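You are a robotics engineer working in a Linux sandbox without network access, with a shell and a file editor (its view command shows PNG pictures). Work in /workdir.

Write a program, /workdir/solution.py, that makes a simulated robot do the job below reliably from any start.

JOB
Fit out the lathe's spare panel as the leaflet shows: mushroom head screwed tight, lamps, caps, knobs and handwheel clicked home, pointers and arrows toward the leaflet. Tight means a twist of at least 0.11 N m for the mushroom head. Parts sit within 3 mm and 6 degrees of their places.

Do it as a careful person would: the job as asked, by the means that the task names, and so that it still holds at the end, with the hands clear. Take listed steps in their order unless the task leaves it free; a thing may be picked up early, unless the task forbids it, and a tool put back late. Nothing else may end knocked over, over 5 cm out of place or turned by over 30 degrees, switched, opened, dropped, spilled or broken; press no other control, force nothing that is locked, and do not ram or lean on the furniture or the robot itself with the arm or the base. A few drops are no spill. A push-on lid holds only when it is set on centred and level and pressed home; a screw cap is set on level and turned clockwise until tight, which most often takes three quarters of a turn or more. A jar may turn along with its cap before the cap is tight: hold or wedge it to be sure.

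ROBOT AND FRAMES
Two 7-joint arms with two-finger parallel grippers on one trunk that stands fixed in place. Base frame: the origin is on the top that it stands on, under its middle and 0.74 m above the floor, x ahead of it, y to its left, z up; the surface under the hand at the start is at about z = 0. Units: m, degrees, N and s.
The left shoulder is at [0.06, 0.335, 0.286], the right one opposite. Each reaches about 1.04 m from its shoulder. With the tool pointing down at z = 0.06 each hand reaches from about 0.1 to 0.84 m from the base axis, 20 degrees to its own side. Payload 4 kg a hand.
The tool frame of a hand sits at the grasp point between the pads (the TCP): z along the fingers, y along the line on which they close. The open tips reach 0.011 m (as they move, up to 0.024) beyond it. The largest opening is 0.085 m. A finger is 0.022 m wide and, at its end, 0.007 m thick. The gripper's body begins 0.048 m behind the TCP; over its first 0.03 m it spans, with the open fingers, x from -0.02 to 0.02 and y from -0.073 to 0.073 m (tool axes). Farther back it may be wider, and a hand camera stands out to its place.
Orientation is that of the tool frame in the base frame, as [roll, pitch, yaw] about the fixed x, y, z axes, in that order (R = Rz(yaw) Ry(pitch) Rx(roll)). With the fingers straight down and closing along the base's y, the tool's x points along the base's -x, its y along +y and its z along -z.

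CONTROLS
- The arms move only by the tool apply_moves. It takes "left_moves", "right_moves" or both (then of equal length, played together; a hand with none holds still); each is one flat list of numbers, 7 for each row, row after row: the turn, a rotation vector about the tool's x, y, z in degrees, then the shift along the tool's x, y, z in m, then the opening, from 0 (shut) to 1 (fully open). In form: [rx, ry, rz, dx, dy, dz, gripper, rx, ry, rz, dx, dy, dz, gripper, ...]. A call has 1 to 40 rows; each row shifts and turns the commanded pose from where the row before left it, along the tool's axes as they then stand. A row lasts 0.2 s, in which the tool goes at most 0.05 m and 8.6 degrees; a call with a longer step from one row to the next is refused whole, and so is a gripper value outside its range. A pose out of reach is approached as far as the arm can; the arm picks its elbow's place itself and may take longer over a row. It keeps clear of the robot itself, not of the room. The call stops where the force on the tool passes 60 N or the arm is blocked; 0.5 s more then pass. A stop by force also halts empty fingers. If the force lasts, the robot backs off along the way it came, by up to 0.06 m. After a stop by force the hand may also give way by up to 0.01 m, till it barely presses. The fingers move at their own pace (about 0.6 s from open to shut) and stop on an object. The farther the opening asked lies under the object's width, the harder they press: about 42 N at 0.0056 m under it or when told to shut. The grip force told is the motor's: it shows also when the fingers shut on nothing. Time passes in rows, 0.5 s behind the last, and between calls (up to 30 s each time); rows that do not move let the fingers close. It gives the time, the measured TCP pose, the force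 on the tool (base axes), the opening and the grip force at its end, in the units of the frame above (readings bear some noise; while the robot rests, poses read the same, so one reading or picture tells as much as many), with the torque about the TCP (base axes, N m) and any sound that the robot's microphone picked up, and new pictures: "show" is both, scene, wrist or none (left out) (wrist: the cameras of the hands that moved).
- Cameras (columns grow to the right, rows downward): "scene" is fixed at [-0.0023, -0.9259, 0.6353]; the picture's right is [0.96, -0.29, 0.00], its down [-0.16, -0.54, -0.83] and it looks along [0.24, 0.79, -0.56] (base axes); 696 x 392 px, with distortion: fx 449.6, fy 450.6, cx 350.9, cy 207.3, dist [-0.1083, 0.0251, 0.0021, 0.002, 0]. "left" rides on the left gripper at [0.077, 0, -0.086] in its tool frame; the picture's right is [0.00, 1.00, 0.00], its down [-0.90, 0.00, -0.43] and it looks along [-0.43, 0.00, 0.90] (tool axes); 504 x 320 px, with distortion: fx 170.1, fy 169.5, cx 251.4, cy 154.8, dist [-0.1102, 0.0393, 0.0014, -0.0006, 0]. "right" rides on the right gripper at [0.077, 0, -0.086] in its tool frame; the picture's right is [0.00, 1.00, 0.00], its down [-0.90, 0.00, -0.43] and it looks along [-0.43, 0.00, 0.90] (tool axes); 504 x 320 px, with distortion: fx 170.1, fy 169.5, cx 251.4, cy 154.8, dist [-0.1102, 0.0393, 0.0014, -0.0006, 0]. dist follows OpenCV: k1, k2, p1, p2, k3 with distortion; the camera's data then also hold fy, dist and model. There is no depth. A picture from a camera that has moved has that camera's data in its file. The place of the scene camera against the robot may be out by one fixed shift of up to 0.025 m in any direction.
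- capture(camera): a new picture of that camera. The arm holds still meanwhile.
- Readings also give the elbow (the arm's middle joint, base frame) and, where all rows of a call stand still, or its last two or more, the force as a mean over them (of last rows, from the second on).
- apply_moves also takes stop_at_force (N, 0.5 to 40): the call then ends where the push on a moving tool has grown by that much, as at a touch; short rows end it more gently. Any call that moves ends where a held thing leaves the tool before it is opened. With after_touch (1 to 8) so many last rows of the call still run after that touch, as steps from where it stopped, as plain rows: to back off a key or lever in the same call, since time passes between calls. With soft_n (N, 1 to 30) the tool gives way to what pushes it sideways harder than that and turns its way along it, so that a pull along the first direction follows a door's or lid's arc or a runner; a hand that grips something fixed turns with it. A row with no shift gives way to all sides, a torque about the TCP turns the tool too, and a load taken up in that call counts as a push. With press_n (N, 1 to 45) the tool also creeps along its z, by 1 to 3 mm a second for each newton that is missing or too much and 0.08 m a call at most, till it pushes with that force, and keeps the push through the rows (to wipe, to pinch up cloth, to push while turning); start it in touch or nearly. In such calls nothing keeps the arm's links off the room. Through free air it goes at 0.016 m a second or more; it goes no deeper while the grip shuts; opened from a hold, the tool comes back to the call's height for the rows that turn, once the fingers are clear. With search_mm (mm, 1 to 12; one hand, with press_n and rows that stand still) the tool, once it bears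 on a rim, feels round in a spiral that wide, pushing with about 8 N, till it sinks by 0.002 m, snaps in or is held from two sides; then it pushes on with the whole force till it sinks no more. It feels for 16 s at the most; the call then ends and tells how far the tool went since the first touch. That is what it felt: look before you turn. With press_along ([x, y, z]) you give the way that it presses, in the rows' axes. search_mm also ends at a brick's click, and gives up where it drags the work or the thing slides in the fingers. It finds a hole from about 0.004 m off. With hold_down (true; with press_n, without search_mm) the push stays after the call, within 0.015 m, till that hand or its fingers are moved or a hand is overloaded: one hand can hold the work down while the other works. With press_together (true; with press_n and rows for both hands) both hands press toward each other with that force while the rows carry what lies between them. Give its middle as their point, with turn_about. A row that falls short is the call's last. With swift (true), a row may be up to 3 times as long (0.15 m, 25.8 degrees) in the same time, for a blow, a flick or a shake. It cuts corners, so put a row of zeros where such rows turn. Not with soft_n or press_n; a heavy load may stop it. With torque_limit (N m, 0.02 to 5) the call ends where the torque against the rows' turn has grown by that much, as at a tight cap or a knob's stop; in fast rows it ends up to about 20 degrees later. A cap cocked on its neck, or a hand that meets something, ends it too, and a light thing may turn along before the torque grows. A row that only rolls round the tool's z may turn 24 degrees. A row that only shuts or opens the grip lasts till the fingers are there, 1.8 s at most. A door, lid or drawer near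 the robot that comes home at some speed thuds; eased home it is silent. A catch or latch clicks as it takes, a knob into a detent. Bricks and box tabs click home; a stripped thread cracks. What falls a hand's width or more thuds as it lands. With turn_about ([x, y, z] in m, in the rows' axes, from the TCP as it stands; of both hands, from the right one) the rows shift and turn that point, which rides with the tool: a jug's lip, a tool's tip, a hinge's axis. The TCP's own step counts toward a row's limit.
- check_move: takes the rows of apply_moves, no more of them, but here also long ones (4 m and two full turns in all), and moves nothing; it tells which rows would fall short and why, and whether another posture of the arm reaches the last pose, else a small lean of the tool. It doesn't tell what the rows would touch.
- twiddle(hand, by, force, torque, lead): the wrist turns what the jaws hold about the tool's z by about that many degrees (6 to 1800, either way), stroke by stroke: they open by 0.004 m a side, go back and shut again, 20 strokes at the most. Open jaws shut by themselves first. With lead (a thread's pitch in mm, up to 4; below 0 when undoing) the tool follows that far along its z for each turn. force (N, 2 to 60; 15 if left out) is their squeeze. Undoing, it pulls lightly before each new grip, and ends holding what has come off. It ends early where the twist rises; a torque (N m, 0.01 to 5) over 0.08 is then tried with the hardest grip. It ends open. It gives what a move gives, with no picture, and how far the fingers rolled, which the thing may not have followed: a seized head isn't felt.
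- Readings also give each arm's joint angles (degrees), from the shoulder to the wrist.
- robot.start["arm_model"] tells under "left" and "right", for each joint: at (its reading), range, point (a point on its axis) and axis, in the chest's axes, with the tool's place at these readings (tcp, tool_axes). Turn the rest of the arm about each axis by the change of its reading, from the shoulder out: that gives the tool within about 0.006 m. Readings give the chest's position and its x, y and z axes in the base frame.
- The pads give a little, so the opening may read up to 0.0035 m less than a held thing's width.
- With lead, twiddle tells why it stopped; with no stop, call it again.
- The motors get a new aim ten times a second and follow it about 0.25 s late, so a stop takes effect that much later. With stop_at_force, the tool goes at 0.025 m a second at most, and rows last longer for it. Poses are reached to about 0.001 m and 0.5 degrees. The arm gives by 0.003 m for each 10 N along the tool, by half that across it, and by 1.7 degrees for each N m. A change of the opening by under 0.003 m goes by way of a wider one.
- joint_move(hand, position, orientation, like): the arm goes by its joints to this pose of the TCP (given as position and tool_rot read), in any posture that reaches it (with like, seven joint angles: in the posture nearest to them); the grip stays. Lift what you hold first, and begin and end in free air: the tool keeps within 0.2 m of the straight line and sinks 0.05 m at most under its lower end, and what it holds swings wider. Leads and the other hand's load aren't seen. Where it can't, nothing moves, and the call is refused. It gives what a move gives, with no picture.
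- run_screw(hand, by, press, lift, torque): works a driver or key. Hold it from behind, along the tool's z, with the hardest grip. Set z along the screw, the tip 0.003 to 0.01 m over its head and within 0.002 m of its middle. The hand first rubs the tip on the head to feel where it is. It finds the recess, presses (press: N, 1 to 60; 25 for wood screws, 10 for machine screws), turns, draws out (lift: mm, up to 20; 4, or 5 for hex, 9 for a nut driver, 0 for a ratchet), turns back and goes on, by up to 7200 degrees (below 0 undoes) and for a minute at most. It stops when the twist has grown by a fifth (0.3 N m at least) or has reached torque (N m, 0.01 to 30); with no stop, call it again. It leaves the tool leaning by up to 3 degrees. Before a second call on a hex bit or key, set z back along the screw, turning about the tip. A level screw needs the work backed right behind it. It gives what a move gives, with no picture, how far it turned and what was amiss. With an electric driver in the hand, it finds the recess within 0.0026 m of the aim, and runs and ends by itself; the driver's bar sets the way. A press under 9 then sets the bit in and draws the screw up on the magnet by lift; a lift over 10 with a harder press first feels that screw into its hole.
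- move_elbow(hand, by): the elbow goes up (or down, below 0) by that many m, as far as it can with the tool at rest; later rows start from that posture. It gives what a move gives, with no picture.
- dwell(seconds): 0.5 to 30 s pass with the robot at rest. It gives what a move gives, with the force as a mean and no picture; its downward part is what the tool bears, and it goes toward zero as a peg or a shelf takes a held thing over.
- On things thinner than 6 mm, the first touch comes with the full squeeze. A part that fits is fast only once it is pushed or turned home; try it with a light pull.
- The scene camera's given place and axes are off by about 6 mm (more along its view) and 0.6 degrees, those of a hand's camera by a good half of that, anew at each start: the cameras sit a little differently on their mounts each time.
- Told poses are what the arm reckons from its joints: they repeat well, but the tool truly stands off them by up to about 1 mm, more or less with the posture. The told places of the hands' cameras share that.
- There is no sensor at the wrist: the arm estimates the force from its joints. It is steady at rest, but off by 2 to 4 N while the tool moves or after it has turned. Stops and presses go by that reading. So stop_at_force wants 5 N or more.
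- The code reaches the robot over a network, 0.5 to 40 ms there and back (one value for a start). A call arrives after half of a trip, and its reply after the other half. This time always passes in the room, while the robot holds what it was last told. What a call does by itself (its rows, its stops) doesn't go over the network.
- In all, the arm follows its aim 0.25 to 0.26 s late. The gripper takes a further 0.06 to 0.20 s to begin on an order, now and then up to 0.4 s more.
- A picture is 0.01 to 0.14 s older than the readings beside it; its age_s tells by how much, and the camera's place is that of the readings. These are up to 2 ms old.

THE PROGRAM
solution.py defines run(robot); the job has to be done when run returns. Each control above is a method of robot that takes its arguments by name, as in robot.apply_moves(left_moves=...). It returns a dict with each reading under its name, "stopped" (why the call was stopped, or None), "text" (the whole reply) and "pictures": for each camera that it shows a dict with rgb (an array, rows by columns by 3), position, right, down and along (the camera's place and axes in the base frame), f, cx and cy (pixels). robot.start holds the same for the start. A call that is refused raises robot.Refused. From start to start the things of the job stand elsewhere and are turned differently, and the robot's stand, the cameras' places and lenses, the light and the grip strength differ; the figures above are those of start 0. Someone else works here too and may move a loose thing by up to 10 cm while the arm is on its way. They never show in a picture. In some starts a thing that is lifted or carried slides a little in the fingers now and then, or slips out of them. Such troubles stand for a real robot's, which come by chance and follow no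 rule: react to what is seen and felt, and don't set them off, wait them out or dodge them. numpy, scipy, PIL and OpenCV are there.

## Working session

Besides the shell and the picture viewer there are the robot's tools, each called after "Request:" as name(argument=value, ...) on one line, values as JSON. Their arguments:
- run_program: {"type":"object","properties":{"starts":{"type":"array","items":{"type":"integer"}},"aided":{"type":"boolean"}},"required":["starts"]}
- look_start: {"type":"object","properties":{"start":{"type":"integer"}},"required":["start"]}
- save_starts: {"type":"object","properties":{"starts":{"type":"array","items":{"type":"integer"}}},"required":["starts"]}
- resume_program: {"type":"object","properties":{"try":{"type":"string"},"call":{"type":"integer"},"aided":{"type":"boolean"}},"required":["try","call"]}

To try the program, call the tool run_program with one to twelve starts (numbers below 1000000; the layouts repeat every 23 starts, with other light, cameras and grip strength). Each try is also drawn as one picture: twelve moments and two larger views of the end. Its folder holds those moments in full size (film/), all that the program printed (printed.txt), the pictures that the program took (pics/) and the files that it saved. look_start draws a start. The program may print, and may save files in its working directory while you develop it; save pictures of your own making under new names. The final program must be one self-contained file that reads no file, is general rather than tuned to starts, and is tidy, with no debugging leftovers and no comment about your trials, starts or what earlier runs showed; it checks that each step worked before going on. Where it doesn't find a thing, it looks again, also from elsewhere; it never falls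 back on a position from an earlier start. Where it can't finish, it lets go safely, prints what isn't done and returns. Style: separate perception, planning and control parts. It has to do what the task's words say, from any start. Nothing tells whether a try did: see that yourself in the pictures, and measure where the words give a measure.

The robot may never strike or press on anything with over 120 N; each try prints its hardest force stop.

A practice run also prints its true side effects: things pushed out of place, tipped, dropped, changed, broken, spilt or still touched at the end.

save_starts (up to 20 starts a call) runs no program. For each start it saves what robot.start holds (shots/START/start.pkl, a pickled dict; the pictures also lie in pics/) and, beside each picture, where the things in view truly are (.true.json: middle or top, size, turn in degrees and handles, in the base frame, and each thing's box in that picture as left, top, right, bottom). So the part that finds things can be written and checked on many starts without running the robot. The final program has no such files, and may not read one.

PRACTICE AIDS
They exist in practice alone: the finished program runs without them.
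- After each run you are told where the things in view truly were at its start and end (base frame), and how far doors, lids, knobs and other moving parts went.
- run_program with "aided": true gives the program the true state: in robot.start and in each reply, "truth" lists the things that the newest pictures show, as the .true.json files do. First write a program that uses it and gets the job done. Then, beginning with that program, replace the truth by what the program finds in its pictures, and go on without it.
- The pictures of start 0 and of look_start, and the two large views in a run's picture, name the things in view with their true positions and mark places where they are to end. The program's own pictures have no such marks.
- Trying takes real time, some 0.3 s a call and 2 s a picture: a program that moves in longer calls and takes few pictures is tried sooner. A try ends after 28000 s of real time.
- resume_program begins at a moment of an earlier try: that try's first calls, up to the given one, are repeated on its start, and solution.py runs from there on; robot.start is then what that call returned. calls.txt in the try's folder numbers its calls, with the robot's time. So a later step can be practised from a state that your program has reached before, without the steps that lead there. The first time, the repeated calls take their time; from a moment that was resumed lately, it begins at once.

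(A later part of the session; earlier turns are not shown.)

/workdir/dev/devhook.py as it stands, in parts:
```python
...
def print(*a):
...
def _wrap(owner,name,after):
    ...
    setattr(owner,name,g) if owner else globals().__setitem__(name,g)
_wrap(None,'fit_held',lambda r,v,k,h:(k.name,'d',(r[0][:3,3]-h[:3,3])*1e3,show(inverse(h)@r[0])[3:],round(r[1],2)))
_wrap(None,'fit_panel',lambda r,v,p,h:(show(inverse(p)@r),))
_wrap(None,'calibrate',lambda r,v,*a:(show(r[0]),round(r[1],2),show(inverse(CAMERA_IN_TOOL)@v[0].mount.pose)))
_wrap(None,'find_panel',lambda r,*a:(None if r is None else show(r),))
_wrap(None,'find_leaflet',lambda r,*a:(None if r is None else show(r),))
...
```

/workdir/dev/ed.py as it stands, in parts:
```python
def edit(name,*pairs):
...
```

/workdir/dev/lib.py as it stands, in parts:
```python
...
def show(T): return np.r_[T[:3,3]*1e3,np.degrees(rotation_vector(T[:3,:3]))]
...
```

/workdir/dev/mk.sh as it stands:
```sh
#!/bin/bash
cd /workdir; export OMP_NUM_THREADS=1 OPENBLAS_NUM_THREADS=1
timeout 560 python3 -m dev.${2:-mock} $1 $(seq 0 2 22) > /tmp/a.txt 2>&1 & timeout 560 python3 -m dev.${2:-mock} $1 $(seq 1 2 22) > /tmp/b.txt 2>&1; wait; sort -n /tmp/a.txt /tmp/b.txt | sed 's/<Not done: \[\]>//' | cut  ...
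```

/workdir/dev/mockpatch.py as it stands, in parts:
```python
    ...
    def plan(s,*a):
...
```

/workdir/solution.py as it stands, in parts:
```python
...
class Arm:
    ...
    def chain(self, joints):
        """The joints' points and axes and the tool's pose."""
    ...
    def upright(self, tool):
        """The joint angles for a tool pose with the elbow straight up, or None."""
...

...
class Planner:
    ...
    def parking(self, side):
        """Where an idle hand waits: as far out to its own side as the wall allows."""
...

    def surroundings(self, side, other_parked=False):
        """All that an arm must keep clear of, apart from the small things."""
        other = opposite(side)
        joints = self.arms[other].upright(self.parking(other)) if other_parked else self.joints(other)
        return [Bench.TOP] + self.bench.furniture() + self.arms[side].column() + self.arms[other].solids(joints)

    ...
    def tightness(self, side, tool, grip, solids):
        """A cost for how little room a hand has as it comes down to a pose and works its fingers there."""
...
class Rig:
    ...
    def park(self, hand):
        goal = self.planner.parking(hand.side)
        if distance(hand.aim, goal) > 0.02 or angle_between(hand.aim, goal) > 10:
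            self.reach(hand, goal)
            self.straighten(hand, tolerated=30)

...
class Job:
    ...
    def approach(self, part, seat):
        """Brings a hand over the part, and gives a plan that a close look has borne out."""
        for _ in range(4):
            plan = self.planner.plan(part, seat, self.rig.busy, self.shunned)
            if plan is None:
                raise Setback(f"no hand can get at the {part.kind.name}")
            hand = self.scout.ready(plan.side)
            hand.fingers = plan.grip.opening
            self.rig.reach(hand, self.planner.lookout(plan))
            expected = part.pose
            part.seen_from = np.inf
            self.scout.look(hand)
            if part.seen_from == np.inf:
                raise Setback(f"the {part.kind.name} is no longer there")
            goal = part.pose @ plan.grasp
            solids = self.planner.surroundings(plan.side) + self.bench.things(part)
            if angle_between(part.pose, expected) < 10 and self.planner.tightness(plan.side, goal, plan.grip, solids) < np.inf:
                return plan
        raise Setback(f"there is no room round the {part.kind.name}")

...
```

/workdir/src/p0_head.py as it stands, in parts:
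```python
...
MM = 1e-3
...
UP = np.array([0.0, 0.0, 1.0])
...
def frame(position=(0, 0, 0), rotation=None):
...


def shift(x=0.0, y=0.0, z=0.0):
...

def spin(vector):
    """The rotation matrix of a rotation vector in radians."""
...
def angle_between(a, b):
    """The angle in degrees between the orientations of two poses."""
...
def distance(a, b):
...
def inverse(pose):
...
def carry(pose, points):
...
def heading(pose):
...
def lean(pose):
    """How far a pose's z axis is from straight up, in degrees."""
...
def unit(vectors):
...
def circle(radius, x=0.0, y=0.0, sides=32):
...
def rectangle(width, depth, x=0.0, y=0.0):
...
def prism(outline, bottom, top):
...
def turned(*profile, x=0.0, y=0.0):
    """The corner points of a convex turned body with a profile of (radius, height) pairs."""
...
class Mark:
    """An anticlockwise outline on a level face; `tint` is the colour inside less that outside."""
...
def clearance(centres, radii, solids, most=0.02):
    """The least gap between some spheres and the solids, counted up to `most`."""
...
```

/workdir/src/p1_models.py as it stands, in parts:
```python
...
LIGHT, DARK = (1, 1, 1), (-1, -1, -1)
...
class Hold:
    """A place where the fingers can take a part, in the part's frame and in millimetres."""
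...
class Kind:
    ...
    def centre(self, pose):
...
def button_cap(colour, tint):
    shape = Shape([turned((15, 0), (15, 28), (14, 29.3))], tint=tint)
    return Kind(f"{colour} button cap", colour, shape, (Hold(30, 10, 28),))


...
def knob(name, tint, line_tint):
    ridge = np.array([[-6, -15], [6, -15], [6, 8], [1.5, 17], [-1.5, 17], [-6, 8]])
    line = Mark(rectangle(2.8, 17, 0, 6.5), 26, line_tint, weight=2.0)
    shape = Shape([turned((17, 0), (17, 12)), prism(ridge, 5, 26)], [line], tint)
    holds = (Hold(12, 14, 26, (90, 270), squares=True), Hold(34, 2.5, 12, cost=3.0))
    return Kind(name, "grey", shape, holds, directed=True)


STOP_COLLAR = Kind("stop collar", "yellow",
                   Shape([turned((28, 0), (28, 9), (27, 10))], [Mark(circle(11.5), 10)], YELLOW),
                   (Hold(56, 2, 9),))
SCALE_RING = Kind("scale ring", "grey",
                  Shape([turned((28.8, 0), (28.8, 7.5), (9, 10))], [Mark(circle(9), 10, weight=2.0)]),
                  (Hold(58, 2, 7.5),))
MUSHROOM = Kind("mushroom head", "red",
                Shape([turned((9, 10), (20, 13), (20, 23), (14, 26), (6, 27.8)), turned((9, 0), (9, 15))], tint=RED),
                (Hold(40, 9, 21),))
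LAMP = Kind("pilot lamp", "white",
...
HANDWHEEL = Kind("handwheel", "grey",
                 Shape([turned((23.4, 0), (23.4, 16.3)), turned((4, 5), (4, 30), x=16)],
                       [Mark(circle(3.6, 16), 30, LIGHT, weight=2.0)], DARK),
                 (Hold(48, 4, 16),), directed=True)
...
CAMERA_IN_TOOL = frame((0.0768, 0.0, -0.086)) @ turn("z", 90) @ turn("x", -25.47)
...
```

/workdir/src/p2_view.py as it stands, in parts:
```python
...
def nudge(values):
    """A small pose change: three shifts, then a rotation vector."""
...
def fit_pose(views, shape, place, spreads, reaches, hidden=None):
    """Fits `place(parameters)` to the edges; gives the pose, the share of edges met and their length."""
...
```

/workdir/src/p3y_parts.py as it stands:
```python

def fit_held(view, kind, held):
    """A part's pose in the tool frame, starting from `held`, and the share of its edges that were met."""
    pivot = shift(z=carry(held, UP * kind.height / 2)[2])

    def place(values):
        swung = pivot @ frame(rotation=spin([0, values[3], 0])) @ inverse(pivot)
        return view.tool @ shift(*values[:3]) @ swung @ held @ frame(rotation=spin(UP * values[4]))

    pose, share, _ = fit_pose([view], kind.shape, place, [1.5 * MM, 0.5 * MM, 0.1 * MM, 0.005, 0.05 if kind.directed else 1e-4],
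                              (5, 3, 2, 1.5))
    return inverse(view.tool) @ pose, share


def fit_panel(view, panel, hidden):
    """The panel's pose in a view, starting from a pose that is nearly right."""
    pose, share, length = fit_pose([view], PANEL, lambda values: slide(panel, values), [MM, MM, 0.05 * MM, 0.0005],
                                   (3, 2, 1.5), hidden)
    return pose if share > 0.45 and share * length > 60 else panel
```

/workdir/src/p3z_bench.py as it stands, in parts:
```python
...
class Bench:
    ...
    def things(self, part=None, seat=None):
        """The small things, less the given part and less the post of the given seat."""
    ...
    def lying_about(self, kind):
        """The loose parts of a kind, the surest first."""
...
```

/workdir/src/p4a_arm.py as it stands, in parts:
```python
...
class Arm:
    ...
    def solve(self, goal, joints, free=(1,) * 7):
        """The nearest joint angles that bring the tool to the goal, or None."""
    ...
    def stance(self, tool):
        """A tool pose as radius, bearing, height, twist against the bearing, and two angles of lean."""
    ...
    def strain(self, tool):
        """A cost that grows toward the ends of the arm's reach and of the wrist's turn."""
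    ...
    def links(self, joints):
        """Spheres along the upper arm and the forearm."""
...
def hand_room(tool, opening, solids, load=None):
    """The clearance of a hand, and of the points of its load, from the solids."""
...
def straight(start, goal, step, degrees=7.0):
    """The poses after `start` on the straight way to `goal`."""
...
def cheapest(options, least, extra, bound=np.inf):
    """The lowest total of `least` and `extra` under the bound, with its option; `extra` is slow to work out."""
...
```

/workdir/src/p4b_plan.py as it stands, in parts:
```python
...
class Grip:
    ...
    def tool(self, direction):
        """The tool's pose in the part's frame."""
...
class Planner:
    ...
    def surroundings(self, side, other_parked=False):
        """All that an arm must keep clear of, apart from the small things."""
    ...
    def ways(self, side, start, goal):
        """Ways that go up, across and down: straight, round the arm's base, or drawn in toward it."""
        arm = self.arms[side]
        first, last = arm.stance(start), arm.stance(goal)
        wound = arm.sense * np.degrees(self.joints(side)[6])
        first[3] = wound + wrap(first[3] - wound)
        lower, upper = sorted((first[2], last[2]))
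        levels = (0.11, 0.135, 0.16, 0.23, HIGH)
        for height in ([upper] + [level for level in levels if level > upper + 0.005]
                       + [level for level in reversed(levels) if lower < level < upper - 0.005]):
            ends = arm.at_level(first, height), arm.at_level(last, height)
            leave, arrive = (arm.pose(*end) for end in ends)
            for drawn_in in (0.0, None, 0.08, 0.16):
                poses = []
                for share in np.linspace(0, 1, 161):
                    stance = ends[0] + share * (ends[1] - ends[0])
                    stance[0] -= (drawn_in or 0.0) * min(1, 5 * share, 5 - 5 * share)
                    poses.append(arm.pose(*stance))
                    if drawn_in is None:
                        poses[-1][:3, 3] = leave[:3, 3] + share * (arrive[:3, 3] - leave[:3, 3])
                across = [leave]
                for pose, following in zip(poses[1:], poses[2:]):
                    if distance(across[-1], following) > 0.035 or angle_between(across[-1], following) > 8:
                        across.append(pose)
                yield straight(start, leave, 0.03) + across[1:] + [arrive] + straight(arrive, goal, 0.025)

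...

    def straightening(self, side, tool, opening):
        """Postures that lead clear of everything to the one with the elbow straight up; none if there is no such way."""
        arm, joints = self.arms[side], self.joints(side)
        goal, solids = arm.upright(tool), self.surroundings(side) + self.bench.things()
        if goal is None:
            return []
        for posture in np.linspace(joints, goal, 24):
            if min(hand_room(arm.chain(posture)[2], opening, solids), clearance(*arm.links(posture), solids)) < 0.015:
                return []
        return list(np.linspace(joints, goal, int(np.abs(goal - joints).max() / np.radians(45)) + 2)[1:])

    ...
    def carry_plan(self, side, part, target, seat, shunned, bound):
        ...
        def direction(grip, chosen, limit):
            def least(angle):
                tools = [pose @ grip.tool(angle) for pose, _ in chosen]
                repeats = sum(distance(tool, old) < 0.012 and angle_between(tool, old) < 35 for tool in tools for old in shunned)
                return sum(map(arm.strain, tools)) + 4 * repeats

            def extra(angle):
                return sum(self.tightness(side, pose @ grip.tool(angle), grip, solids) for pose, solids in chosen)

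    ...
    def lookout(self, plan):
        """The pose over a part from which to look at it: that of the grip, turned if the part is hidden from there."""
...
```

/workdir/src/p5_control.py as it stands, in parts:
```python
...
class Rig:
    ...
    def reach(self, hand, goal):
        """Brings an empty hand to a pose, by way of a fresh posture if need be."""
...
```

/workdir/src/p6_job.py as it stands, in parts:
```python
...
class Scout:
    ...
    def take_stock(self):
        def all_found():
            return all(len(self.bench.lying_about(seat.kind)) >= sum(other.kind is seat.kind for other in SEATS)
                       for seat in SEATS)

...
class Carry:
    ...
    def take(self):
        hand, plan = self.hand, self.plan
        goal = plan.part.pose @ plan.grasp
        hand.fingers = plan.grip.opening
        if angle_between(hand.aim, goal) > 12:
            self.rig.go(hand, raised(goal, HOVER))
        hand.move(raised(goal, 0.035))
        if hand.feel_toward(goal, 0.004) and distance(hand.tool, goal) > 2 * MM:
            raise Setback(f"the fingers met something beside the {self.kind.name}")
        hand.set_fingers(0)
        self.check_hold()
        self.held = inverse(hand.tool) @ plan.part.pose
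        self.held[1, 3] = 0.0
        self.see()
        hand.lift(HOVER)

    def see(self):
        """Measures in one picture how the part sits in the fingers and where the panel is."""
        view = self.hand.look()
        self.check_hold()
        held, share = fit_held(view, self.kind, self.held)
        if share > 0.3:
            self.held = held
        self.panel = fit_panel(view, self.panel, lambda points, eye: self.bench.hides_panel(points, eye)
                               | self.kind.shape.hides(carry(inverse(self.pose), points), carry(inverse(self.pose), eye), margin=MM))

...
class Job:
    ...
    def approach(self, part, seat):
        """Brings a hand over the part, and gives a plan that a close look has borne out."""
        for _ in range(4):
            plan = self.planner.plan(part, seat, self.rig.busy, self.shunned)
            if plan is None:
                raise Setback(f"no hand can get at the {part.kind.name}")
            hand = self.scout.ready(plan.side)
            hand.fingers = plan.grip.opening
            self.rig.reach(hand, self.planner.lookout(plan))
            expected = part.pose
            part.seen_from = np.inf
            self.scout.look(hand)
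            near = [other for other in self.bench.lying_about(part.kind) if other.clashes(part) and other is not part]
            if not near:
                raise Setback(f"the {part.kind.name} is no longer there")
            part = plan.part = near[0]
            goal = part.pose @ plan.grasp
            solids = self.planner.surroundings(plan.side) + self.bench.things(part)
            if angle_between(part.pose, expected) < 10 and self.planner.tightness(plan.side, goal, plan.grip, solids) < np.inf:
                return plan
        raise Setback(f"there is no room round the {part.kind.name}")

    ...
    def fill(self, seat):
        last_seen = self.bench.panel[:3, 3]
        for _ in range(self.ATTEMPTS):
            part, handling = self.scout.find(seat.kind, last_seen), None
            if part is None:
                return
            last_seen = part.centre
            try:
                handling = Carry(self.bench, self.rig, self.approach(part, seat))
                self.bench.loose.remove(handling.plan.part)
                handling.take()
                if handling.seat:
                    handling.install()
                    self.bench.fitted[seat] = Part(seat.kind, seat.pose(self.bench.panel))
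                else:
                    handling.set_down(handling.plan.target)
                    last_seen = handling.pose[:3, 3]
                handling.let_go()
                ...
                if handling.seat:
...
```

View /workdir/v/a.png

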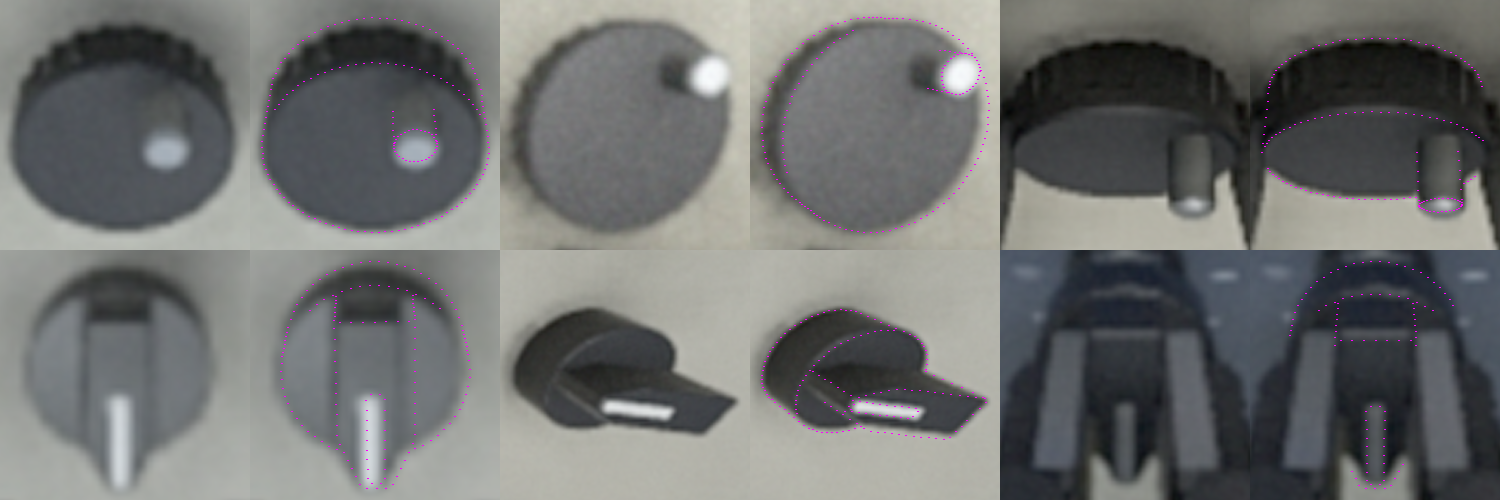

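```bash
cd /workdir && python3 - <<'E'
from dev.ed import edit
edit('p1',('turned((15, 0), (15, 28), (14, 29.3))','turned((14.8, 0), (14.8, 27.4), (13.4, 28.6))'),
('[[-6, -15], [6, -15], [6, 8], [1.5, 17], [-1.5, 17], [-6, 8]]','[[-6, -15.2], [6, -15.2], [6, 4], [2, 16], [-2, 16], [-6, 4]]'),
('rectangle(2.8, 17, 0, 6.5), 26,','rectangle(2.9, 17, 0, 6.4), 25.7,'),('turned((17, 0), (17, 12)), prism(ridge, 5, 26)','turned((17, 0), (17, 13)), prism(ridge, 5, 25.7)'),
('turned((28, 0), (28, 9), (27, 10))], [Mark(circle(11.5), 10)]','turned((27.8, 0), (27.8, 9.7))], [Mark(circle(11.7), 9.7, weight=2.0)]'),
('turned((28.8, 0), (28.8, 7.5), (9, 10))','turned((28.5, 0), (28.5, 10))'),('Hold(58, 2, 7.5)','Hold(58, 2, 9)'),
('(20, 13), (20, 23), (14, 26), (6, 27.8)','(20, 12.8), (20, 22.5), (14, 26.6), (6, 27.9)'),('Hold(40, 9, 21)','Hold(40, 10, 22)'),
('turned((23.4, 0), (23.4, 16.3)), turned((4, 5), (4, 30), x=16)','turned((23.4, 0), (23.4, 16)), turned((4, 5), (4, 28.5), x=15.6)'),('Mark(circle(3.6, 16), 30, LIGHT, weight=2.0)','Mark(circle(3.8, 15.6), 28.5, LIGHT, weight=3.0)'))
edit('p3y',('def fit_held','def fit_panel','''def fit_held(view, kind, held, squared, lifted):
    """A part's pose in the tool frame, starting from `held`; once lifted, it may have slid down or swung."""
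    pivot = frame(kind.centre(held))
    downward = unit(-view.tool[2, :3] * [1, 0, 1])

    def place(values):
        moved = pivot @ nudge(np.r_[np.r_[values[:2], 0] + values[2] * downward, 0, values[3], 0]) @ inverse(pivot)
        return view.tool @ moved @ held @ frame(rotation=spin(UP * values[4]))

    spreads = [0.15 * MM, 0.1 * MM, 0.5 * MM, 0.004] if lifted else [0.3 * MM, 0.1 * MM, 1e-6, 1e-6]
    pose, share, _ = fit_pose([view], kind.shape, place, spreads + [0.015 if kind.directed and not squared else 1e-6],
                              (6, 4, 3, 2, 1.5) if lifted else (3, 2, 1.5))
    return inverse(view.tool) @ pose, share


'''))
edit('p4b',('''                yield straight(start, leave, 0.03)''','''    def straightening''','''                yield straight(start, leave, 0.03) + across + [arrive] * 2 + straight(arrive, goal, 0.025)

    def way_out(self, side, pose, solids, clear):
        """A clear straight way from a pose to one nearby where the hand has room to turn and rise."""
        def cost(tool):
            centres = carry(tool, np.outer((-0.1, -0.15, -0.2), UP))
            room = clearance(np.vstack([centres, centres + 0.1 * UP]), np.full(6, 0.11), solids)
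            return distance(tool, pose) - 5 * room + self.arms[side].strain(tool) / 50

        options = [shift(*aside, rise) @ pose for far in (0.03, 0.06, 0.1, 0.15) for aside in circle(far, sides=12)
                   for rise in (0, 0.04)]
        _, end = cheapest([pose] + options, cost, lambda tool: 0 if all(map(clear, straight(pose, tool, 0.015))) else np.inf)
        return [pose] + straight(pose, pose if end is None else end, 0.015)

    def routes(self, side, start, goal, opening, load=None):
        """Those ways on which the arm stays within its limits and touches nothing, the roomiest first."""
        arm, large = self.arms[side], self.surroundings(side)
        solids = large + self.bench.things()
        rooms = [(end, hand_room(end, opening, solids, load)) for end in (start, goal)]
        needed_by_links = min(0.01, clearance(*arm.links(self.joints(side)), large) - MM)

        def clear(pose):
            needed = min(margin, *(room - MM + 0.1 * max(distance(pose, end) - 0.06, 0) for end, room in rooms))
            return hand_room(pose, opening, solids, load) >= needed

        def passable(way):
            joints = self.joints(side)
            for pose in way:
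                joints = arm.solve(pose, joints)
                if joints is None or not clear(pose) or clearance(*arm.links(joints), large) < needed_by_links:
                    return False
            return True

        for margin in (0.012, 0.003):
            yield from filter(passable, self.ways(side, start, goal))
            out, back = (self.way_out(side, end, large, clear) for end in (start, goal))
            yield from filter(passable, (out + way + back[::-1] for way in self.ways(side, out[-1], back[-1])))

'''),('''                repeats = sum(''','''            def extra''','''                tried = [old for name, old in shunned if name == side]
                repeats = sum(distance(tool, old) < 0.015 and angle_between(tool, old) < 35 for tool in tools for old in tried)
                return sum(map(arm.strain, tools)) + 4 * repeats + 0.5 * len(tried)

'''))
edit('p6',('''        held, share = fit_held(view, self.kind, self.held)
''','''        held, share = fit_held(view, self.kind, self.held, self.plan.grip.hold.squares, lifted)
'''),('def see(self):','def see(self, lifted=True):'),('''        self.held[1, 3] = 0.0
        self.see()
''','''        self.held[1, 3] = 0.0
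        if plan.grip.hold.squares:
            self.held[:3, :3] = plan.grasp[:3, :3].T
        self.see(lifted=False)
'''),('''            self.rig.reach(hand, self.planner.lookout(plan))
''','''            self.shunned.append((plan.side, part.pose @ plan.grasp))
            self.rig.reach(hand, self.planner.lookout(plan))
            self.shunned.pop()
'''),('''                handling.take()
''','''                self.shunned.append((handling.plan.side, handling.plan.part.pose @ handling.plan.grasp))
                handling.take()
                self.shunned.pop()
'''),('''        last_seen = self.bench.panel[:3, 3]
''','''        last_seen, self.shunned = self.bench.panel[:3, 3], []
'''),('len(self.bench.lying_about(seat.kind)) >=','sum(part.certainty > SURE for part in self.bench.lying_about(seat.kind)) >='))
edit('devhook',("lambda r,v,k,h:","lambda r,v,k,h,*a:"),("_wrap(None,'calibrate'","_wrap(None,'find_panel'","""_wrap(None,'fit_mount',lambda r,v,*a:(show(r[0].panel),round(r[1],2),show(inverse(CAMERA_IN_TOOL)@r[0].pose)))
_wrap(None,'find_parts',lambda r,*a:([f'{p.kind.name} {(p.centre*1e3).round()} h{heading(p.pose):.0f} l{lean(p.pose):.0f} c{p.certainty:.2f} d{p.seen_from:.2f}' for p in r[0]],'gone',[p.kind.name for p in r[1]]))
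"""))
E
bash dev/mk.sh 0
```

```text
0 0 20s n215 L Rt-10 R R La-7 L R L L R Rh Rt-20 
1 0 20s n221 Lt-10 R L Rt-20a-4 Rt-10 L L R L L R Lt20 
2 0 44s n213 R Rt-20a-4 R R R L L L Rt-30 R Lt-20h Rt-30 
3 0 10s n197 R R L R R R R R L R Rt-10 L 
4 0 21s n213 Rt-10 Lt10 R R R R R R L R Rt-42a-4h Rt-10 
5 0 17s n222 L R Rt10 R R R Rt-10a4 L R Lt-10h L L 
6 0 17s n207 R L L L L L L R Lt-10 R L Lt10 
7 0 15s n205 R Rt-10 L L L R R L Rt-10 L Rt-20h Rt-30 
8 0 36s n199 L L L L L R Rt10 L Lt10 Lt-10h <MODE knob: no clear way for the left hand> Lt20h L R 
9 0 30s n200 L R Rt-10 <mushroom head: no clear way for the right hand> Rt30 Lt-10 L Ra4 R Lt-10a4 L Lt10 L L 
10 0 22s n202 R R L R R R R L L Lt-20h L Lt10 
11 0 14s n200 L L L Rt-10 Ra-4 R R L L L R Lt10 
12 0 17s n214 L Lt-10 Rt-20 L R R R L R R L L 
13 0 23s n227 L L Lt-10 L L L R Rt-10 Ra7STAGE L Rt-20 Rt-42a-4h Rt-10 
14 0 43s n236 R Lt10 <scale ring: no clear way for the left hand> Lt10 L R R R L Rt-10 Lt10 R Rt-30 Rt-42a-4 
15 0 10s n206 L L R Rt10 R R R L L L Lt10 R 
16 0 7s n183 Rt20a4 R Rt30 L L Lt10 L L L L L L 
17 0 23s n213 R Lt-10 Rt-10 Rt10 R R R L La4 R Lt10 R 
18 0 18s n226 R Rt-10 R Rt10 R R Rt10 Rt-20 La4 L L Lt-10 
19 0 29s n223 R Rt-10 R R L L L Lt-20 Lt-20STAGE L Lt-30 R Rt-10 
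20 0 53s n189 R Rt-10 R R Ra4 Rt-10 R <HOLD cap: no clear way for the right hand> R <HOLD cap: no clear way for the right hand> R <HOLD cap: no clear way for the right hand> R <HOLD cap: no clear way for the right hand> Rt-30 R Rt-10 Lt20 Rt-10 <Not done: ['HOLD cap']>
21 0 15s n208 R Rt-30a-7 R R R R R L Lt-10 R R Rt-10 
22 0 24s n202 Rt10 <stop collar: no clear way for the right hand> Rt-10 L Lt-10 L L L R L R L L Lt20 
```

```bash
cd /workdir && export WHY=1 OMP_NUM_THREADS=1; (python3 -m dev.mock 0 8 9 22 > /tmp/a.txt & python3 -m dev.mock 0 14 20 >/tmp/b.txt; wait); cat /tmp/a.txt /tmp/b.txt | sed 's/  */ /g; s/np.float64//g' | cut -c1-200 | awk '!s[$0]++' | head -40
```

```text
NOWAY left [ 0.42 -62.7 0.13 -27.3 -0.08 -0.16] [ 0.62 -80.48 0.08 53.48 -0.14 0.1 ] [ 72. 23. 17. 117. -22. 34. 52.] [(0.02), (0.0074)]
 9/14h12 15/20h12 11/17h12 9/17h12 12/21h12
NOWAY left [ 0.42 -62.7 0.2 -27.3 0. -0. ] [ 0.62 -80.48 0.08 53.48 -0.14 0.1 ] [ 62. 21. 0. 102. -0. 57. 28.] [0.02, (0.0074)]
 8/17h12 14/23h12 10/19h12 18/27h13 9/17h12
8 0 36s n199 L L L L L R Rt10 L Lt10 Lt-10h <MODE knob: no clear way for the left hand> Lt20h L R <Not done: []>
NOWAY right [ 0.31 47.29 0.12 2.72 -0. 0. ] [ 0.73 81.08 0.09 -111.08 0.16 -0.06] [ 41. 18. -6. 127. 3. 35. 1.] [0.02, (0.0166)]
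 16/21h12 18/24h12 16/22h12 15/22h12 18/27h13
NOWAY right [ 0.31 47.29 0.2 2.72 0. -0. ] [ 0.73 81.08 0.09 -111.08 0.16 -0.06] [ 46. 9. 0. 119. -0. 52. 4.] [0.02, (0.0166)]
 15/23h12 17/27h12 16/26h12 17/31h13 16/23h12
9 0 34s n200 L R Rt-10 <mushroom head: no clear way for the right hand> Rt30 Lt-10 L Ra4 R Lt-10a4 L Lt10 L L <Not done: []>
NOWAY right [ 0.35 61.65 0.14 -110. 0. -0. ] [ 0.54 94.73 0.08 -24.73 -0.07 -0.16] [ 74. 19. 16. 121. -8. 41. -101.] [0.02, (0.0012)]
 15/22h12 20/26h12 17/24h12 22/29h12 29/36h12
NOWAY right [ 0.35 61.65 0.2 -110. 0. -0. ] [ 0.54 94.73 0.08 -24.73 -0.07 -0.16] [ 61. 12. 0. 114. -0. 53. -109.] [0.02, (0.0012)]
 16/24h12 21/28h12 21/28h12 27/34h12 16/24h12
22 0 28s n202 Rt10 <stop collar: no clear way for the right hand> Rt-10 L Lt-10 L L L R L R L L Lt20 <Not done: []>
NOWAY left [ 0.49 -70.61 0.2 110. -0. -0. ] [ 0.55 -96.2 0.08 26.2 0.08 -0.16] [ 70. 30. 0. 87. -0. 63. -109.] [0.02, (0.0023)]
 10/23h12 19/27h12 17/26h12 26/33h12 11/23h12
14 0 39s n236 R Lt10 <scale ring: no clear way for the left hand> Lt10 L R R R L Rt-10 Lt10 R Rt-30 Rt-42a-4 <Not done: []>
NOWAY right [ 0.4 60.78 0.13 -0.79 0. 0.17] [ 0.62 78.02 0.09 1.98 0. 0. ] [ 60. 31. -1. 101. 0. 58. -1.] [0.02, (0.0076)]
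 9/13h12 15/19h12 10/16h12 12/20h12 14/27h13
NOWAY right [ 0.4 60.78 0.2 -0.79 -0. -0. ] [ 0.62 78.02 0.09 1.98 0. 0. ] [ 61. 19. 0. 105. 0. 56. -1.] [0.02, (0.0076)]
 9/16h12 14/22h12 10/19h12 12/25h13 10/15h12
NOWAY right [ 0.55 80. 0.17 -90. -0. 0. ] [ 0.62 78.02 0.09 -38.02 0. 0. ] [ 88. 39. 14. 78. -10. 65. -83.] [(0.02), (0.0139)]
 3/14h12 13/21h12 8/18h12 11/26h13 3/13h12
NOWAY right [ 0.55 80. 0.2 -90. 0. -0. ] [ 0.62 78.02 0.09 -38.02 0. 0. ] [ 80. 37. 0. 74. 0. 69. -90.] [(0.02), (0.0148)]
 3/15h12 13/22h12 9/18h12 14/25h13 4/14h12
NOWAY right [ 0.55 80. 0.17 -90. 0. 0. ] [ 0.62 78.02 0.09 -78.02 0. 0. ] [ 80. 38. -0. 77. 0. 64. -90.] [(0.02), (0.01)]
 2/10h12 11/18h12 6/15h12 14/21h12 2/9h12
NOWAY right [ 0.55 80. 0.2 -90. 0. -0. ] [ 0.62 78.02 0.09 -78.02 0. 0. ] [ 80. 37. 0. 74. 0. 69. -90.] [(0.02), (0.01)]
 2/11h12 11/19h12 6/15h12 13/20h12 3/10h12
NOWAY right [ 0.55 80. 0.17 -90. 0. 0. ] [ 0.62 78.02 0.09 -118.02 0. 0. ] [ 80. 38. -0. 77. 0. 64. -90.] [(0.02), (0.0109)]
 2/11h12 12/19h12 8/17h12 16/23h12 2/10h12
NOWAY right [ 0.55 80. 0.2 -90. 0. -0. ] [ 0.62 78.02 0.09 -118.02 0. 0. ] [ 80. 37. 0. 74. 0. 69. -90.] [(0.02), (0.0109)]
 2/12h12 12/20h12 8/17h12 15/22h12 3/11h12
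20 0 66s n189 R Rt-10 R R Ra4 Rt-10 R <HOLD cap: no clear way for the right hand> R <HOLD cap: no clear way for the right hand> R <HOLD cap: no clear way for the right hand> R <HOLD cap: no clear way 
```

```bash
cd /workdir && python3 - <<'E'
from dev.ed import edit
edit('p4b',("        needed_by_links = min(0.01, clearance(*arm.links(self.joints(side)), large) - MM)\n","        link_room = clearance(*arm.links(self.joints(side)), large) - MM\n"),("large) < needed_by_links:","large) < min(margin - 0.004, link_room):"))
edit('mockpatch',("            for way in s.ways(side,start,goal):","""            needed=min(needed,.003); o,b=(s.way_out(side,e,large,lambda p:hand_room(p,opening,solids,load)>=needed) for e in(start,goal)); builtins.print('  out',arm.stance(o[-1]),arm.stance(b[-1]),len(o),len(b))
            for way in (o+w+b[::-1] for w in s.ways(side,o[-1],b[-1])):"""),("large)<.01:","large)<-.001:"))
E
export WHY=1 OMP_NUM_THREADS=1; (python3 -m dev.mock 0 8 9 22 > /tmp/a.txt & python3 -m dev.mock 0 14 20 >/tmp/b.txt; wait); cat /tmp/a.txt /tmp/b.txt | sed 's/  */ /g; s/np.float64//g' | cut -c1-200 | awk '!s[$0]++' | head -24
```

```text
8 0 76s n184 L L L L L R Rt10 L Lt10 Lt-10h Lt-10h Lt-10h Lt-10h <MODE knob: there is no room round the mode knob> Lt-10h Lt-10h Lt-10h Lt-10h <MODE knob: there is no room round the mode knob> Lt-10h 
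9 0 27s n174 L R Rt-10 Rt-10 Rt-10 Rt-10 <mushroom head: there is no room round the mushroom head> Rt-10 Rt-10 Rt-10 Rt-10 <mushroom head: there is no room round the mushroom head> Rt-10 Rt-10 Rt-10 R
NOWAY right [ 0.35 61.65 0.14 -110. 0. -0. ] [ 0.54 94.73 0.08 -24.73 -0.07 -0.16] [ 74. 19. 16. 121. -8. 41. -101.] [0.02, (0.0012)]
 out [ 0.35 61.65 0.14 -110. 0. -0. ] [ 0.56 105.03 0.08 -35.03 -0.1 -0.14] 2 8
 19/32l3 15/36h3 19/35l3 22/39l3 29/46l3
22 0 17s n201 Rt10 L Lt-10 L L L R L R L L Lt20 <Not done: []>
NOWAY left [ 0.49 -70.61 0.2 110. -0. -0. ] [ 0.55 -96.2 0.08 26.2 0.08 -0.16] [ 70. 30. 0. 87. -0. 63. -109.] [0.02, (0.0023)]
 out [ 0.49 -70.61 0.2 110. -0. -0. ] [ 0.57 -106.24 0.08 36.24 0.1 -0.14] 2 8
 10/33h12 14/37h3 24/37l3 29/43l3 11/33h12
14 0 45s n236 R Lt10 <scale ring: no clear way for the left hand> Lt10 L R R R L Rt-10 Lt10 R Rt-30 Rt-42a-4 <Not done: []>
20 0 17s n179 R Rt-10 R R Ra4 Rt-10 R R R R <HOLD cap: there is no room round the red button cap> R R R R <HOLD cap: there is no room round the red button cap> R R R R <HOLD cap: there is no room roun
```

```bash
cd /workdir && python3 - <<'E'
from dev.ed import edit
edit('p4b',("""        joints = self.arms[other].upright(self.parking(other)) if other_parked else self.joints(other)
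""","""        joints = self.joints(other)
        if other_parked and distance(self.arms[other].chain(joints)[2], self.parking(other)) > 0.03:
            joints = self.arms[other].upright(self.parking(other))
"""))
edit('p5',("tolerated=30","tolerated=15"))
edit('p6',("""            if angle_between(part.pose, expected) < 10 and self.planner.tightness(plan.side, goal, plan.grip, solids) < np.inf:
                return plan
""","""            if angle_between(part.pose, expected) < 10:
                if self.planner.tightness(plan.side, goal, plan.grip, solids) < np.inf:
                    return plan
                self.shunned.append((plan.side, goal))
"""))
E
unset WHY; bash dev/mk.sh 0 | grep '<'; cat src/p*.py dev/devhook.py > solution.py
```

```text
14 0 32s n237 R Lt10 <scale ring: no clear way for the left hand> Lt10 L R R R L Rt-10 Lt10 R Rt-30 Rt-42a-4 
```

Request:
run_program(starts=[26,28,31,34,35,37,39,43], aided=true)

```text
start 26: the program ran to its end; ended at 941 s after 418 calls; force stops 0; side effects: none; picture: runs/013_start26/film.png
truly, at the start (base frame, m): stop collar middle [0.039, 0.121, 0.005], turned -49.0 degrees; scale ring middle [0.453, -0.248, 0.005], turned -120.0 degrees; mushroom head middle [0.386, 0.294, 0.014], turned 58.0 degrees; pilot lamp middle [0.373, 0.216, 0.011], turned -125.0 degrees; button cap middle [0.116, 0.066, 0.015], turned 83.0 degrees; pilot lamp middle [0.458, 0.084, 0.011], turned -20.0 degrees; button cap middle [0.418, -0.028, 0.015], turned 155.0 degrees; mode knob middle [0.318, -0.45, 0.013], turned 22.0 degrees; feed knob middle [0.289, -0.377, 0.013], turned 53.0 degrees; jog key cap middle [0.369, -0.212, 0.008], turned -19.0 degrees; reset key cap middle [0.123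, -0.102, 0.008], turned 137.0 degrees; handwheel middle [0.204, -0.26, 0.015], turned 29.0 degrees; leaflet middle [0.585, 0.031, 0.133], turned -91.0 degrees
truly, at the end (base frame, m): stop collar middle [0.33, 0.108, 0.05], turned -79.0 degrees; scale ring middle [0.275, -0.106, 0.05], turned -80.0 degrees; mushroom head middle [0.329, 0.108, 0.073], turned 29.0 degrees; pilot lamp middle [0.388, 0.27, 0.006], turned -29.0 degrees; button cap middle [0.25, 0.112, 0.062], turned 73.0 degrees; button cap middle [0.418, -0.028, 0.015], turned 155.0 degrees; mode knob middle [0.331, 0.032, 0.062], turned -90.0 degrees; feed knob middle [0.331, -0.036, 0.062], turned -90.0 degrees; jog key cap middle [0.25, 0.004, 0.056], turned -90.0 degrees; reset key cap middle [0.25, -0.042, 0.056], turned -90.0 degrees; handwheel middle [0.275, -0.105, 0.072], turned -94.0 degrees
START lamp: the pilot lamp is not in the fingers
HOLD lamp: the pilot lamp is no longer there
HOLD lamp: the pilot lamp is not in the fingers
HOLD lamp: the pilot lamp is not in the fingers
HOLD lamp: the pilot lamp is not in the fingers
Not done: ['HOLD lamp', 'HOLD cap']

start 28: the program ran to its end; ended at 838 s after 376 calls; force stops 0; side effects: none; picture: runs/013_start28/film.png
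truly, at the start (base frame, m): stop collar middle [0.341, 0.287, 0.005], turned 166.0 degrees; scale ring middle [0.478, -0.323, 0.005], turned 80.0 degrees; mushroom head middle [0.289, 0.361, 0.014], turned 101.0 degrees; pilot lamp middle [0.067, 0.084, 0.011], turned -163.0 degrees; button cap middle [0.191, -0.006, 0.015], turned -165.0 degrees; pilot lamp middle [0.162, -0.069, 0.011], turned -17.0 degrees; button cap middle [0.157, 0.318, 0.015], turned 102.0 degrees; mode knob middle [0.181, -0.343, 0.013], turned 48.0 degrees; feed knob middle [0.128, -0.166, 0.013], turned 40.0 degrees; jog key cap middle [0.224, -0.222, 0.008], turned 154.0 degrees; reset key cap middle [0.521, -0.386, 0.008], turned 76.0 degrees; handwheel middle [0.291, -0.288, 0.015], turned 46.0 degrees; leaflet middle [0.545, 0.008, 0.133], turned -79.0 degrees; notebook middle [0.62, 0.5, 0.007], turned -96.0 degrees
truly, at the end (base frame, m): stop collar middle [0.329, 0.108, 0.05], turned 156.0 degrees; scale ring middle [0.275, -0.105, 0.05], turned 129.0 degrees; mushroom head middle [0.329, 0.108, 0.073], turned 92.0 degrees; button cap middle [0.25, 0.112, 0.062], turned -95.0 degrees; button cap middle [0.25, 0.056, 0.062], turned 160.0 degrees; mode knob middle [0.331, 0.032, 0.062], turned -92.0 degrees; feed knob middle [0.331, -0.036, 0.062], turned -91.0 degrees; jog key cap middle [0.25, 0.004, 0.056], turned -91.0 degrees; reset key cap middle [0.25, -0.042, 0.056], turned -90.0 degrees; handwheel middle [0.275, -0.105, 0.072], turned -93.0 degrees
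HOLD cap: the red button cap is not in the fingers
Not done: []

start 31: the program ran to its end; ended at 801 s after 363 calls; force stops 0; side effects: none; picture: runs/013_start31/film.png
truly, at the start (base frame, m): stop collar middle [0.539, 0.279, 0.005], turned -88.0 degrees; scale ring middle [0.305, -0.228, 0.005], turned 113.0 degrees; mushroom head middle [0.399, 0.192, 0.014], turned 163.0 degrees; pilot lamp middle [0.104, 0.04, 0.011], turned 91.0 degrees; button cap middle [0.313, 0.244, 0.015], turned 110.0 degrees; pilot lamp middle [0.158, -0.013, 0.011], turned -134.0 degrees; button cap middle [0.326, 0.349, 0.015], turned 133.0 degrees; mode knob middle [0.157, -0.277, 0.013], turned -177.0 degrees; feed knob middle [0.287, -0.323, 0.013], turned -37.0 degrees; jog key cap middle [0.21, -0.254, 0.008], turned 87.0 degrees; reset key cap middle [0.213, -0.372, 0.008], turned -127.0 degrees; handwheel middle [0.372, -0.42, 0.015], turned 172.0 degrees; leaflet middle [0.557, -0.007, 0.133], turned -87.0 degrees; notebook middle [0.62, 0.5, 0.007], turned -96.0 degrees
truly, at the end (base frame, m): stop collar middle [0.329, 0.107, 0.05], turned 172.0 degrees; scale ring middle [0.275, -0.105, 0.05], turned 124.0 degrees; mushroom head middle [0.329, 0.108, 0.073], turned 144.0 degrees; button cap middle [0.25, 0.112, 0.062], turned 110.0 degrees; button cap middle [0.25, 0.056, 0.062], turned 123.0 degrees; mode knob middle [0.331, 0.032, 0.062], turned -88.0 degrees; feed knob middle [0.331, -0.036, 0.062], turned -90.0 degrees; jog key cap middle [0.25, 0.004, 0.056], turned -90.0 degrees; reset key cap middle [0.25, -0.042, 0.056], turned -90.0 degrees; handwheel middle [0.275, -0.105, 0.072], turned -91.0 degrees
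Not done: []

start 34: the program ran to its end; ended at 723 s after 325 calls; force stops 0; side effects: none; picture: runs/013_start34/film.png
truly, at the start (base frame, m): stop collar middle [0.375, 0.408, 0.005], turned 4.0 degrees; scale ring middle [0.352, -0.27, 0.005], turned -33.0 degrees; mushroom head middle [0.395, 0.281, 0.014], turned 29.0 degrees; pilot lamp middle [0.204, 0.272, 0.011], turned 41.0 degrees; button cap middle [0.192, 0.028, 0.015], turned -135.0 degrees; pilot lamp middle [0.161, 0.286, 0.011], turned -158.0 degrees; button cap middle [0.152, 0.178, 0.015], turned 158.0 degrees; mode knob middle [0.226, -0.225, 0.013], turned 86.0 degrees; feed knob middle [0.399, -0.436, 0.013], turned -90.0 degrees; jog key cap middle [0.229, -0.276, 0.008], turned -151.0 degrees; reset key cap middle [0.136, -0.205, 0.008], turned -66.0 degrees; handwheel middle [0.267, -0.343, 0.015], turned -93.0 degrees; notebook middle [0.62, 0.5, 0.007], turned -96.0 degrees; leaflet middle [0.568, -0.056, 0.133], turned -93.0 degrees
truly, at the end (base frame, m): stop collar middle [0.329, 0.108, 0.05], turned -46.0 degrees; scale ring middle [0.275, -0.104, 0.05], turned -33.0 degrees; mushroom head middle [0.329, 0.108, 0.073], turned 0.0 degrees; button cap middle [0.25, 0.112, 0.062], turned -64.0 degrees; button cap middle [0.25, 0.056, 0.062], turned 138.0 degrees; feed knob middle [0.331, -0.036, 0.062], turned -90.0 degrees; jog key cap middle [0.25, 0.004, 0.056], turned -89.0 degrees; reset key cap middle [0.25, -0.042, 0.056], turned -90.0 degrees; handwheel middle [0.275, -0.105, 0.072], turned -92.0 degrees
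Not done: []

start 35: the program ran to its end; ended at 926 s after 395 calls; force stops 0; side effects: none; picture: runs/013_start35/film.png
truly, at the start (base frame, m): stop collar middle [0.335, 0.346, 0.005], turned 159.0 degrees; scale ring middle [0.126, -0.228, 0.005], turned 151.0 degrees; mushroom head middle [0.071, 0.236, 0.014], turned 45.0 degrees; pilot lamp middle [0.103, 0.094, 0.011], turned -101.0 degrees; button cap middle [0.139, 0.178, 0.015], turned 171.0 degrees; pilot lamp middle [0.411, 0.367, 0.011], turned 58.0 degrees; button cap middle [0.226, 0.192, 0.015], turned -121.0 degrees; mode knob middle [0.373, -0.189, 0.013], turned -20.0 degrees; feed knob middle [0.291, -0.31, 0.013], turned -112.0 degrees; jog key cap middle [0.226, -0.257, 0.008], turned 78.0 degrees; reset key cap middle [0.151, 0.105, 0.008], turned -15.0 degrees; handwheel middle [0.118, -0.103, 0.015], turned 43.0 degrees; leaflet middle [0.544, 0.103, 0.133], turned -82.0 degrees; notebook middle [0.62, 0.5, 0.007], turned -96.0 degrees
truly, at the end (base frame, m): stop collar middle [0.329, 0.108, 0.05], turned 119.0 degrees; scale ring middle [0.275, -0.104, 0.05], turned 104.0 degrees; mushroom head middle [0.329, 0.108, 0.073], turned 138.0 degrees; button cap middle [0.25, 0.112, 0.062], turned 171.0 degrees; mode knob middle [0.331, 0.032, 0.062], turned -90.0 degrees; feed knob middle [0.331, -0.036, 0.062], turned -90.0 degrees; jog key cap middle [0.25, 0.004, 0.056], turned -90.0 degrees; reset key cap middle [0.25, -0.042, 0.056], turned -90.0 degrees; handwheel middle [0.275, -0.105, 0.072], turned -88.0 degrees
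START lamp: the pilot lamp is not in the fingers
HOLD lamp: the pilot lamp is not in the fingers
HOLD lamp: the pilot lamp is not in the fingers
HOLD lamp: the pilot lamp is not in the fingers
HOLD lamp: the pilot lamp is not in the fingers
Not done: ['HOLD lamp', 'HOLD cap']

start 37: the program ran to its end; ended at 944 s after 401 calls; force stops 0; side effects: none; picture: runs/013_start37/film.png
truly, at the start (base frame, m): stop collar middle [0.218, 0.297, 0.005], turned -63.0 degrees; scale ring middle [0.003, -0.216, 0.005], turned 166.0 degrees; mushroom head middle [0.255, 0.113, 0.014], turned 38.0 degrees; button cap middle [0.231, 0.214, 0.015], turned -78.0 degrees; button cap middle [0.081, -0.105, 0.015], turned 75.0 degrees; mode knob middle [0.354, -0.495, 0.013], turned -57.0 degrees; jog key cap middle [0.452, -0.402, 0.008], turned -53.0 degrees; reset key cap middle [0.235, -0.369, 0.008], turned 136.0 degrees; handwheel middle [0.024, -0.427, 0.015], turned -21.0 degrees; leaflet middle [0.488, -0.048, 0.133], turned -85.0 degrees; notebook middle [0.57, 0.35, 0.007], turned -96.0 degrees
truly, at the end (base frame, m): stop collar middle [0.28, -0.042, 0.05], turned -93.0 degrees; scale ring middle [0.226, -0.255, 0.05], turned -114.0 degrees; mushroom head middle [0.279, -0.042, 0.073], turned 30.0 degrees; button cap middle [0.2, -0.038, 0.062], turned -78.0 degrees; button cap middle [0.2, -0.094, 0.062], turned 95.0 degrees; mode knob middle [0.281, -0.118, 0.062], turned -90.0 degrees; feed knob middle [0.281, -0.186, 0.062], turned -91.0 degrees; jog key cap middle [0.2, -0.146, 0.056], turned -90.0 degrees; reset key cap middle [0.2, -0.192, 0.056], turned -90.0 degrees; handwheel middle [0.024, -0.427, 0.015], turned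 -21.0 degrees
scale ring: no clear way for the left hand
handwheel: the handwheel is no longer there
handwheel: the handwheel is no longer there
handwheel: the handwheel is no longer there
handwheel: the handwheel is no longer there
Not done: ['handwheel']

start 39: the program ran to its end; ended at 760 s after 349 calls; force stops 0; side effects: none; picture: runs/013_start39/film.png
truly, at the start (base frame, m): stop collar middle [0.852, -0.177, 0.005], turned -162.0 degrees; scale ring middle [0.35, -0.082, 0.005], turned -97.0 degrees; mushroom head middle [0.847, -0.007, 0.014], turned 38.0 degrees; pilot lamp middle [0.71, 0.263, 0.011], turned 161.0 degrees; button cap middle [0.735, 0.164, 0.015], turned 143.0 degrees; pilot lamp middle [0.598, 0.163, 0.011], turned 144.0 degrees; button cap middle [0.654, 0.105, 0.015], turned -108.0 degrees; mode knob middle [0.392, 0.134, 0.013], turned -166.0 degrees; feed knob middle [0.52, 0.191, 0.013], turned -4.0 degrees; jog key cap middle [0.35, 0.067, 0.008], turned -144.0 degrees; reset key cap middle [0.541, 0.117, 0.008], turned 113.0 degrees; handwheel middle [0.173, -0.054, 0.015], turned 60.0 degrees; leaflet middle [0.565, -0.285, 0.133], turned 167.0 degrees
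truly, at the end (base frame, m): stop collar middle [0.659, -0.029, 0.05], turned -141.0 degrees; scale ring middle [0.445, 0.025, 0.05], turned -97.0 degrees; mushroom head middle [0.658, -0.029, 0.073], turned 46.0 degrees; button cap middle [0.662, 0.05, 0.062], turned 127.0 degrees; pilot lamp middle [0.69, 0.181, 0.006], turned -93.0 degrees; button cap middle [0.654, 0.105, 0.015], turned -108.0 degrees; mode knob middle [0.582, -0.031, 0.062], turned 180.0 degrees; feed knob middle [0.514, -0.031, 0.062], turned 180.0 degrees; jog key cap middle [0.554, 0.05, 0.056], turned 180.0 degrees; reset key cap middle [0.508, 0.05, 0.056], turned -180.0 degrees; handwheel middle [0.445, 0.025, 0.072], turned 180.0 degrees; leaflet middle [0.565, -0.285, 0.133], turned 167.0 degrees
START lamp: the pilot lamp is not in the fingers
HOLD lamp: the pilot lamp is no longer there
HOLD lamp: the pilot lamp is not in the fingers
HOLD lamp: the pilot lamp is not in the fingers
HOLD lamp: the pilot lamp is not in the fingers
handwheel: stopped in row 20 (left hand): the held thing left the tool
Not done: ['HOLD lamp', 'HOLD cap']

start 43: the program ran to its end; ended at 863 s after 394 calls; force stops 0; side effects: none; picture: runs/013_start43/film.png
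truly, at the start (base frame, m): stop collar middle [0.173, 0.014, 0.005], turned -35.0 degrees; scale ring middle [0.321, -0.373, 0.005], turned 0.0 degrees; mushroom head middle [0.287, 0.122, 0.014], turned -164.0 degrees; pilot lamp middle [0.286, 0.175, 0.011], turned -133.0 degrees; button cap middle [0.118, 0.233, 0.015], turned -15.0 degrees; button cap middle [0.186, 0.276, 0.015], turned -23.0 degrees; mode knob middle [0.289, -0.445, 0.013], turned -61.0 degrees; feed knob middle [0.233, -0.433, 0.013], turned 177.0 degrees; jog key cap middle [0.148, -0.439, 0.008], turned -87.0 degrees; reset key cap middle [0.435, -0.408, 0.008], turned -32.0 degrees; handwheel middle [0.192, -0.543, 0.015], turned 170.0 degrees; leaflet middle [0.538, -0.087, 0.133], turned -79.0 degrees; notebook middle [0.62, 0.4, 0.007], turned -96.0 degrees
truly, at the end (base frame, m): stop collar middle [0.33, 0.008, 0.05], turned -6.0 degrees; scale ring middle [0.275, -0.205, 0.05], turned 40.0 degrees; mushroom head middle [0.329, 0.008, 0.073], turned -172.0 degrees; button cap middle [0.25, 0.012, 0.062], turned 45.0 degrees; button cap middle [0.186, 0.276, 0.015], turned -23.0 degrees; mode knob middle [0.331, -0.068, 0.062], turned -90.0 degrees; feed knob middle [0.331, -0.136, 0.062], turned -90.0 degrees; jog key cap middle [0.25, -0.096, 0.056], turned -91.0 degrees; reset key cap middle [0.25, -0.142, 0.056], turned -90.0 degrees; handwheel middle [0.275, -0.205, 0.072], turned -90.0 degrees
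HOLD lamp: the pilot lamp is no longer there
HOLD lamp: the pilot lamp is no longer there
HOLD lamp: the pilot lamp is no longer there
HOLD lamp: the pilot lamp is no longer there
RESET key cap: the reset key cap is no longer there
FEED knob: no clear way for the left hand
Not done: ['HOLD lamp', 'HOLD cap']
```

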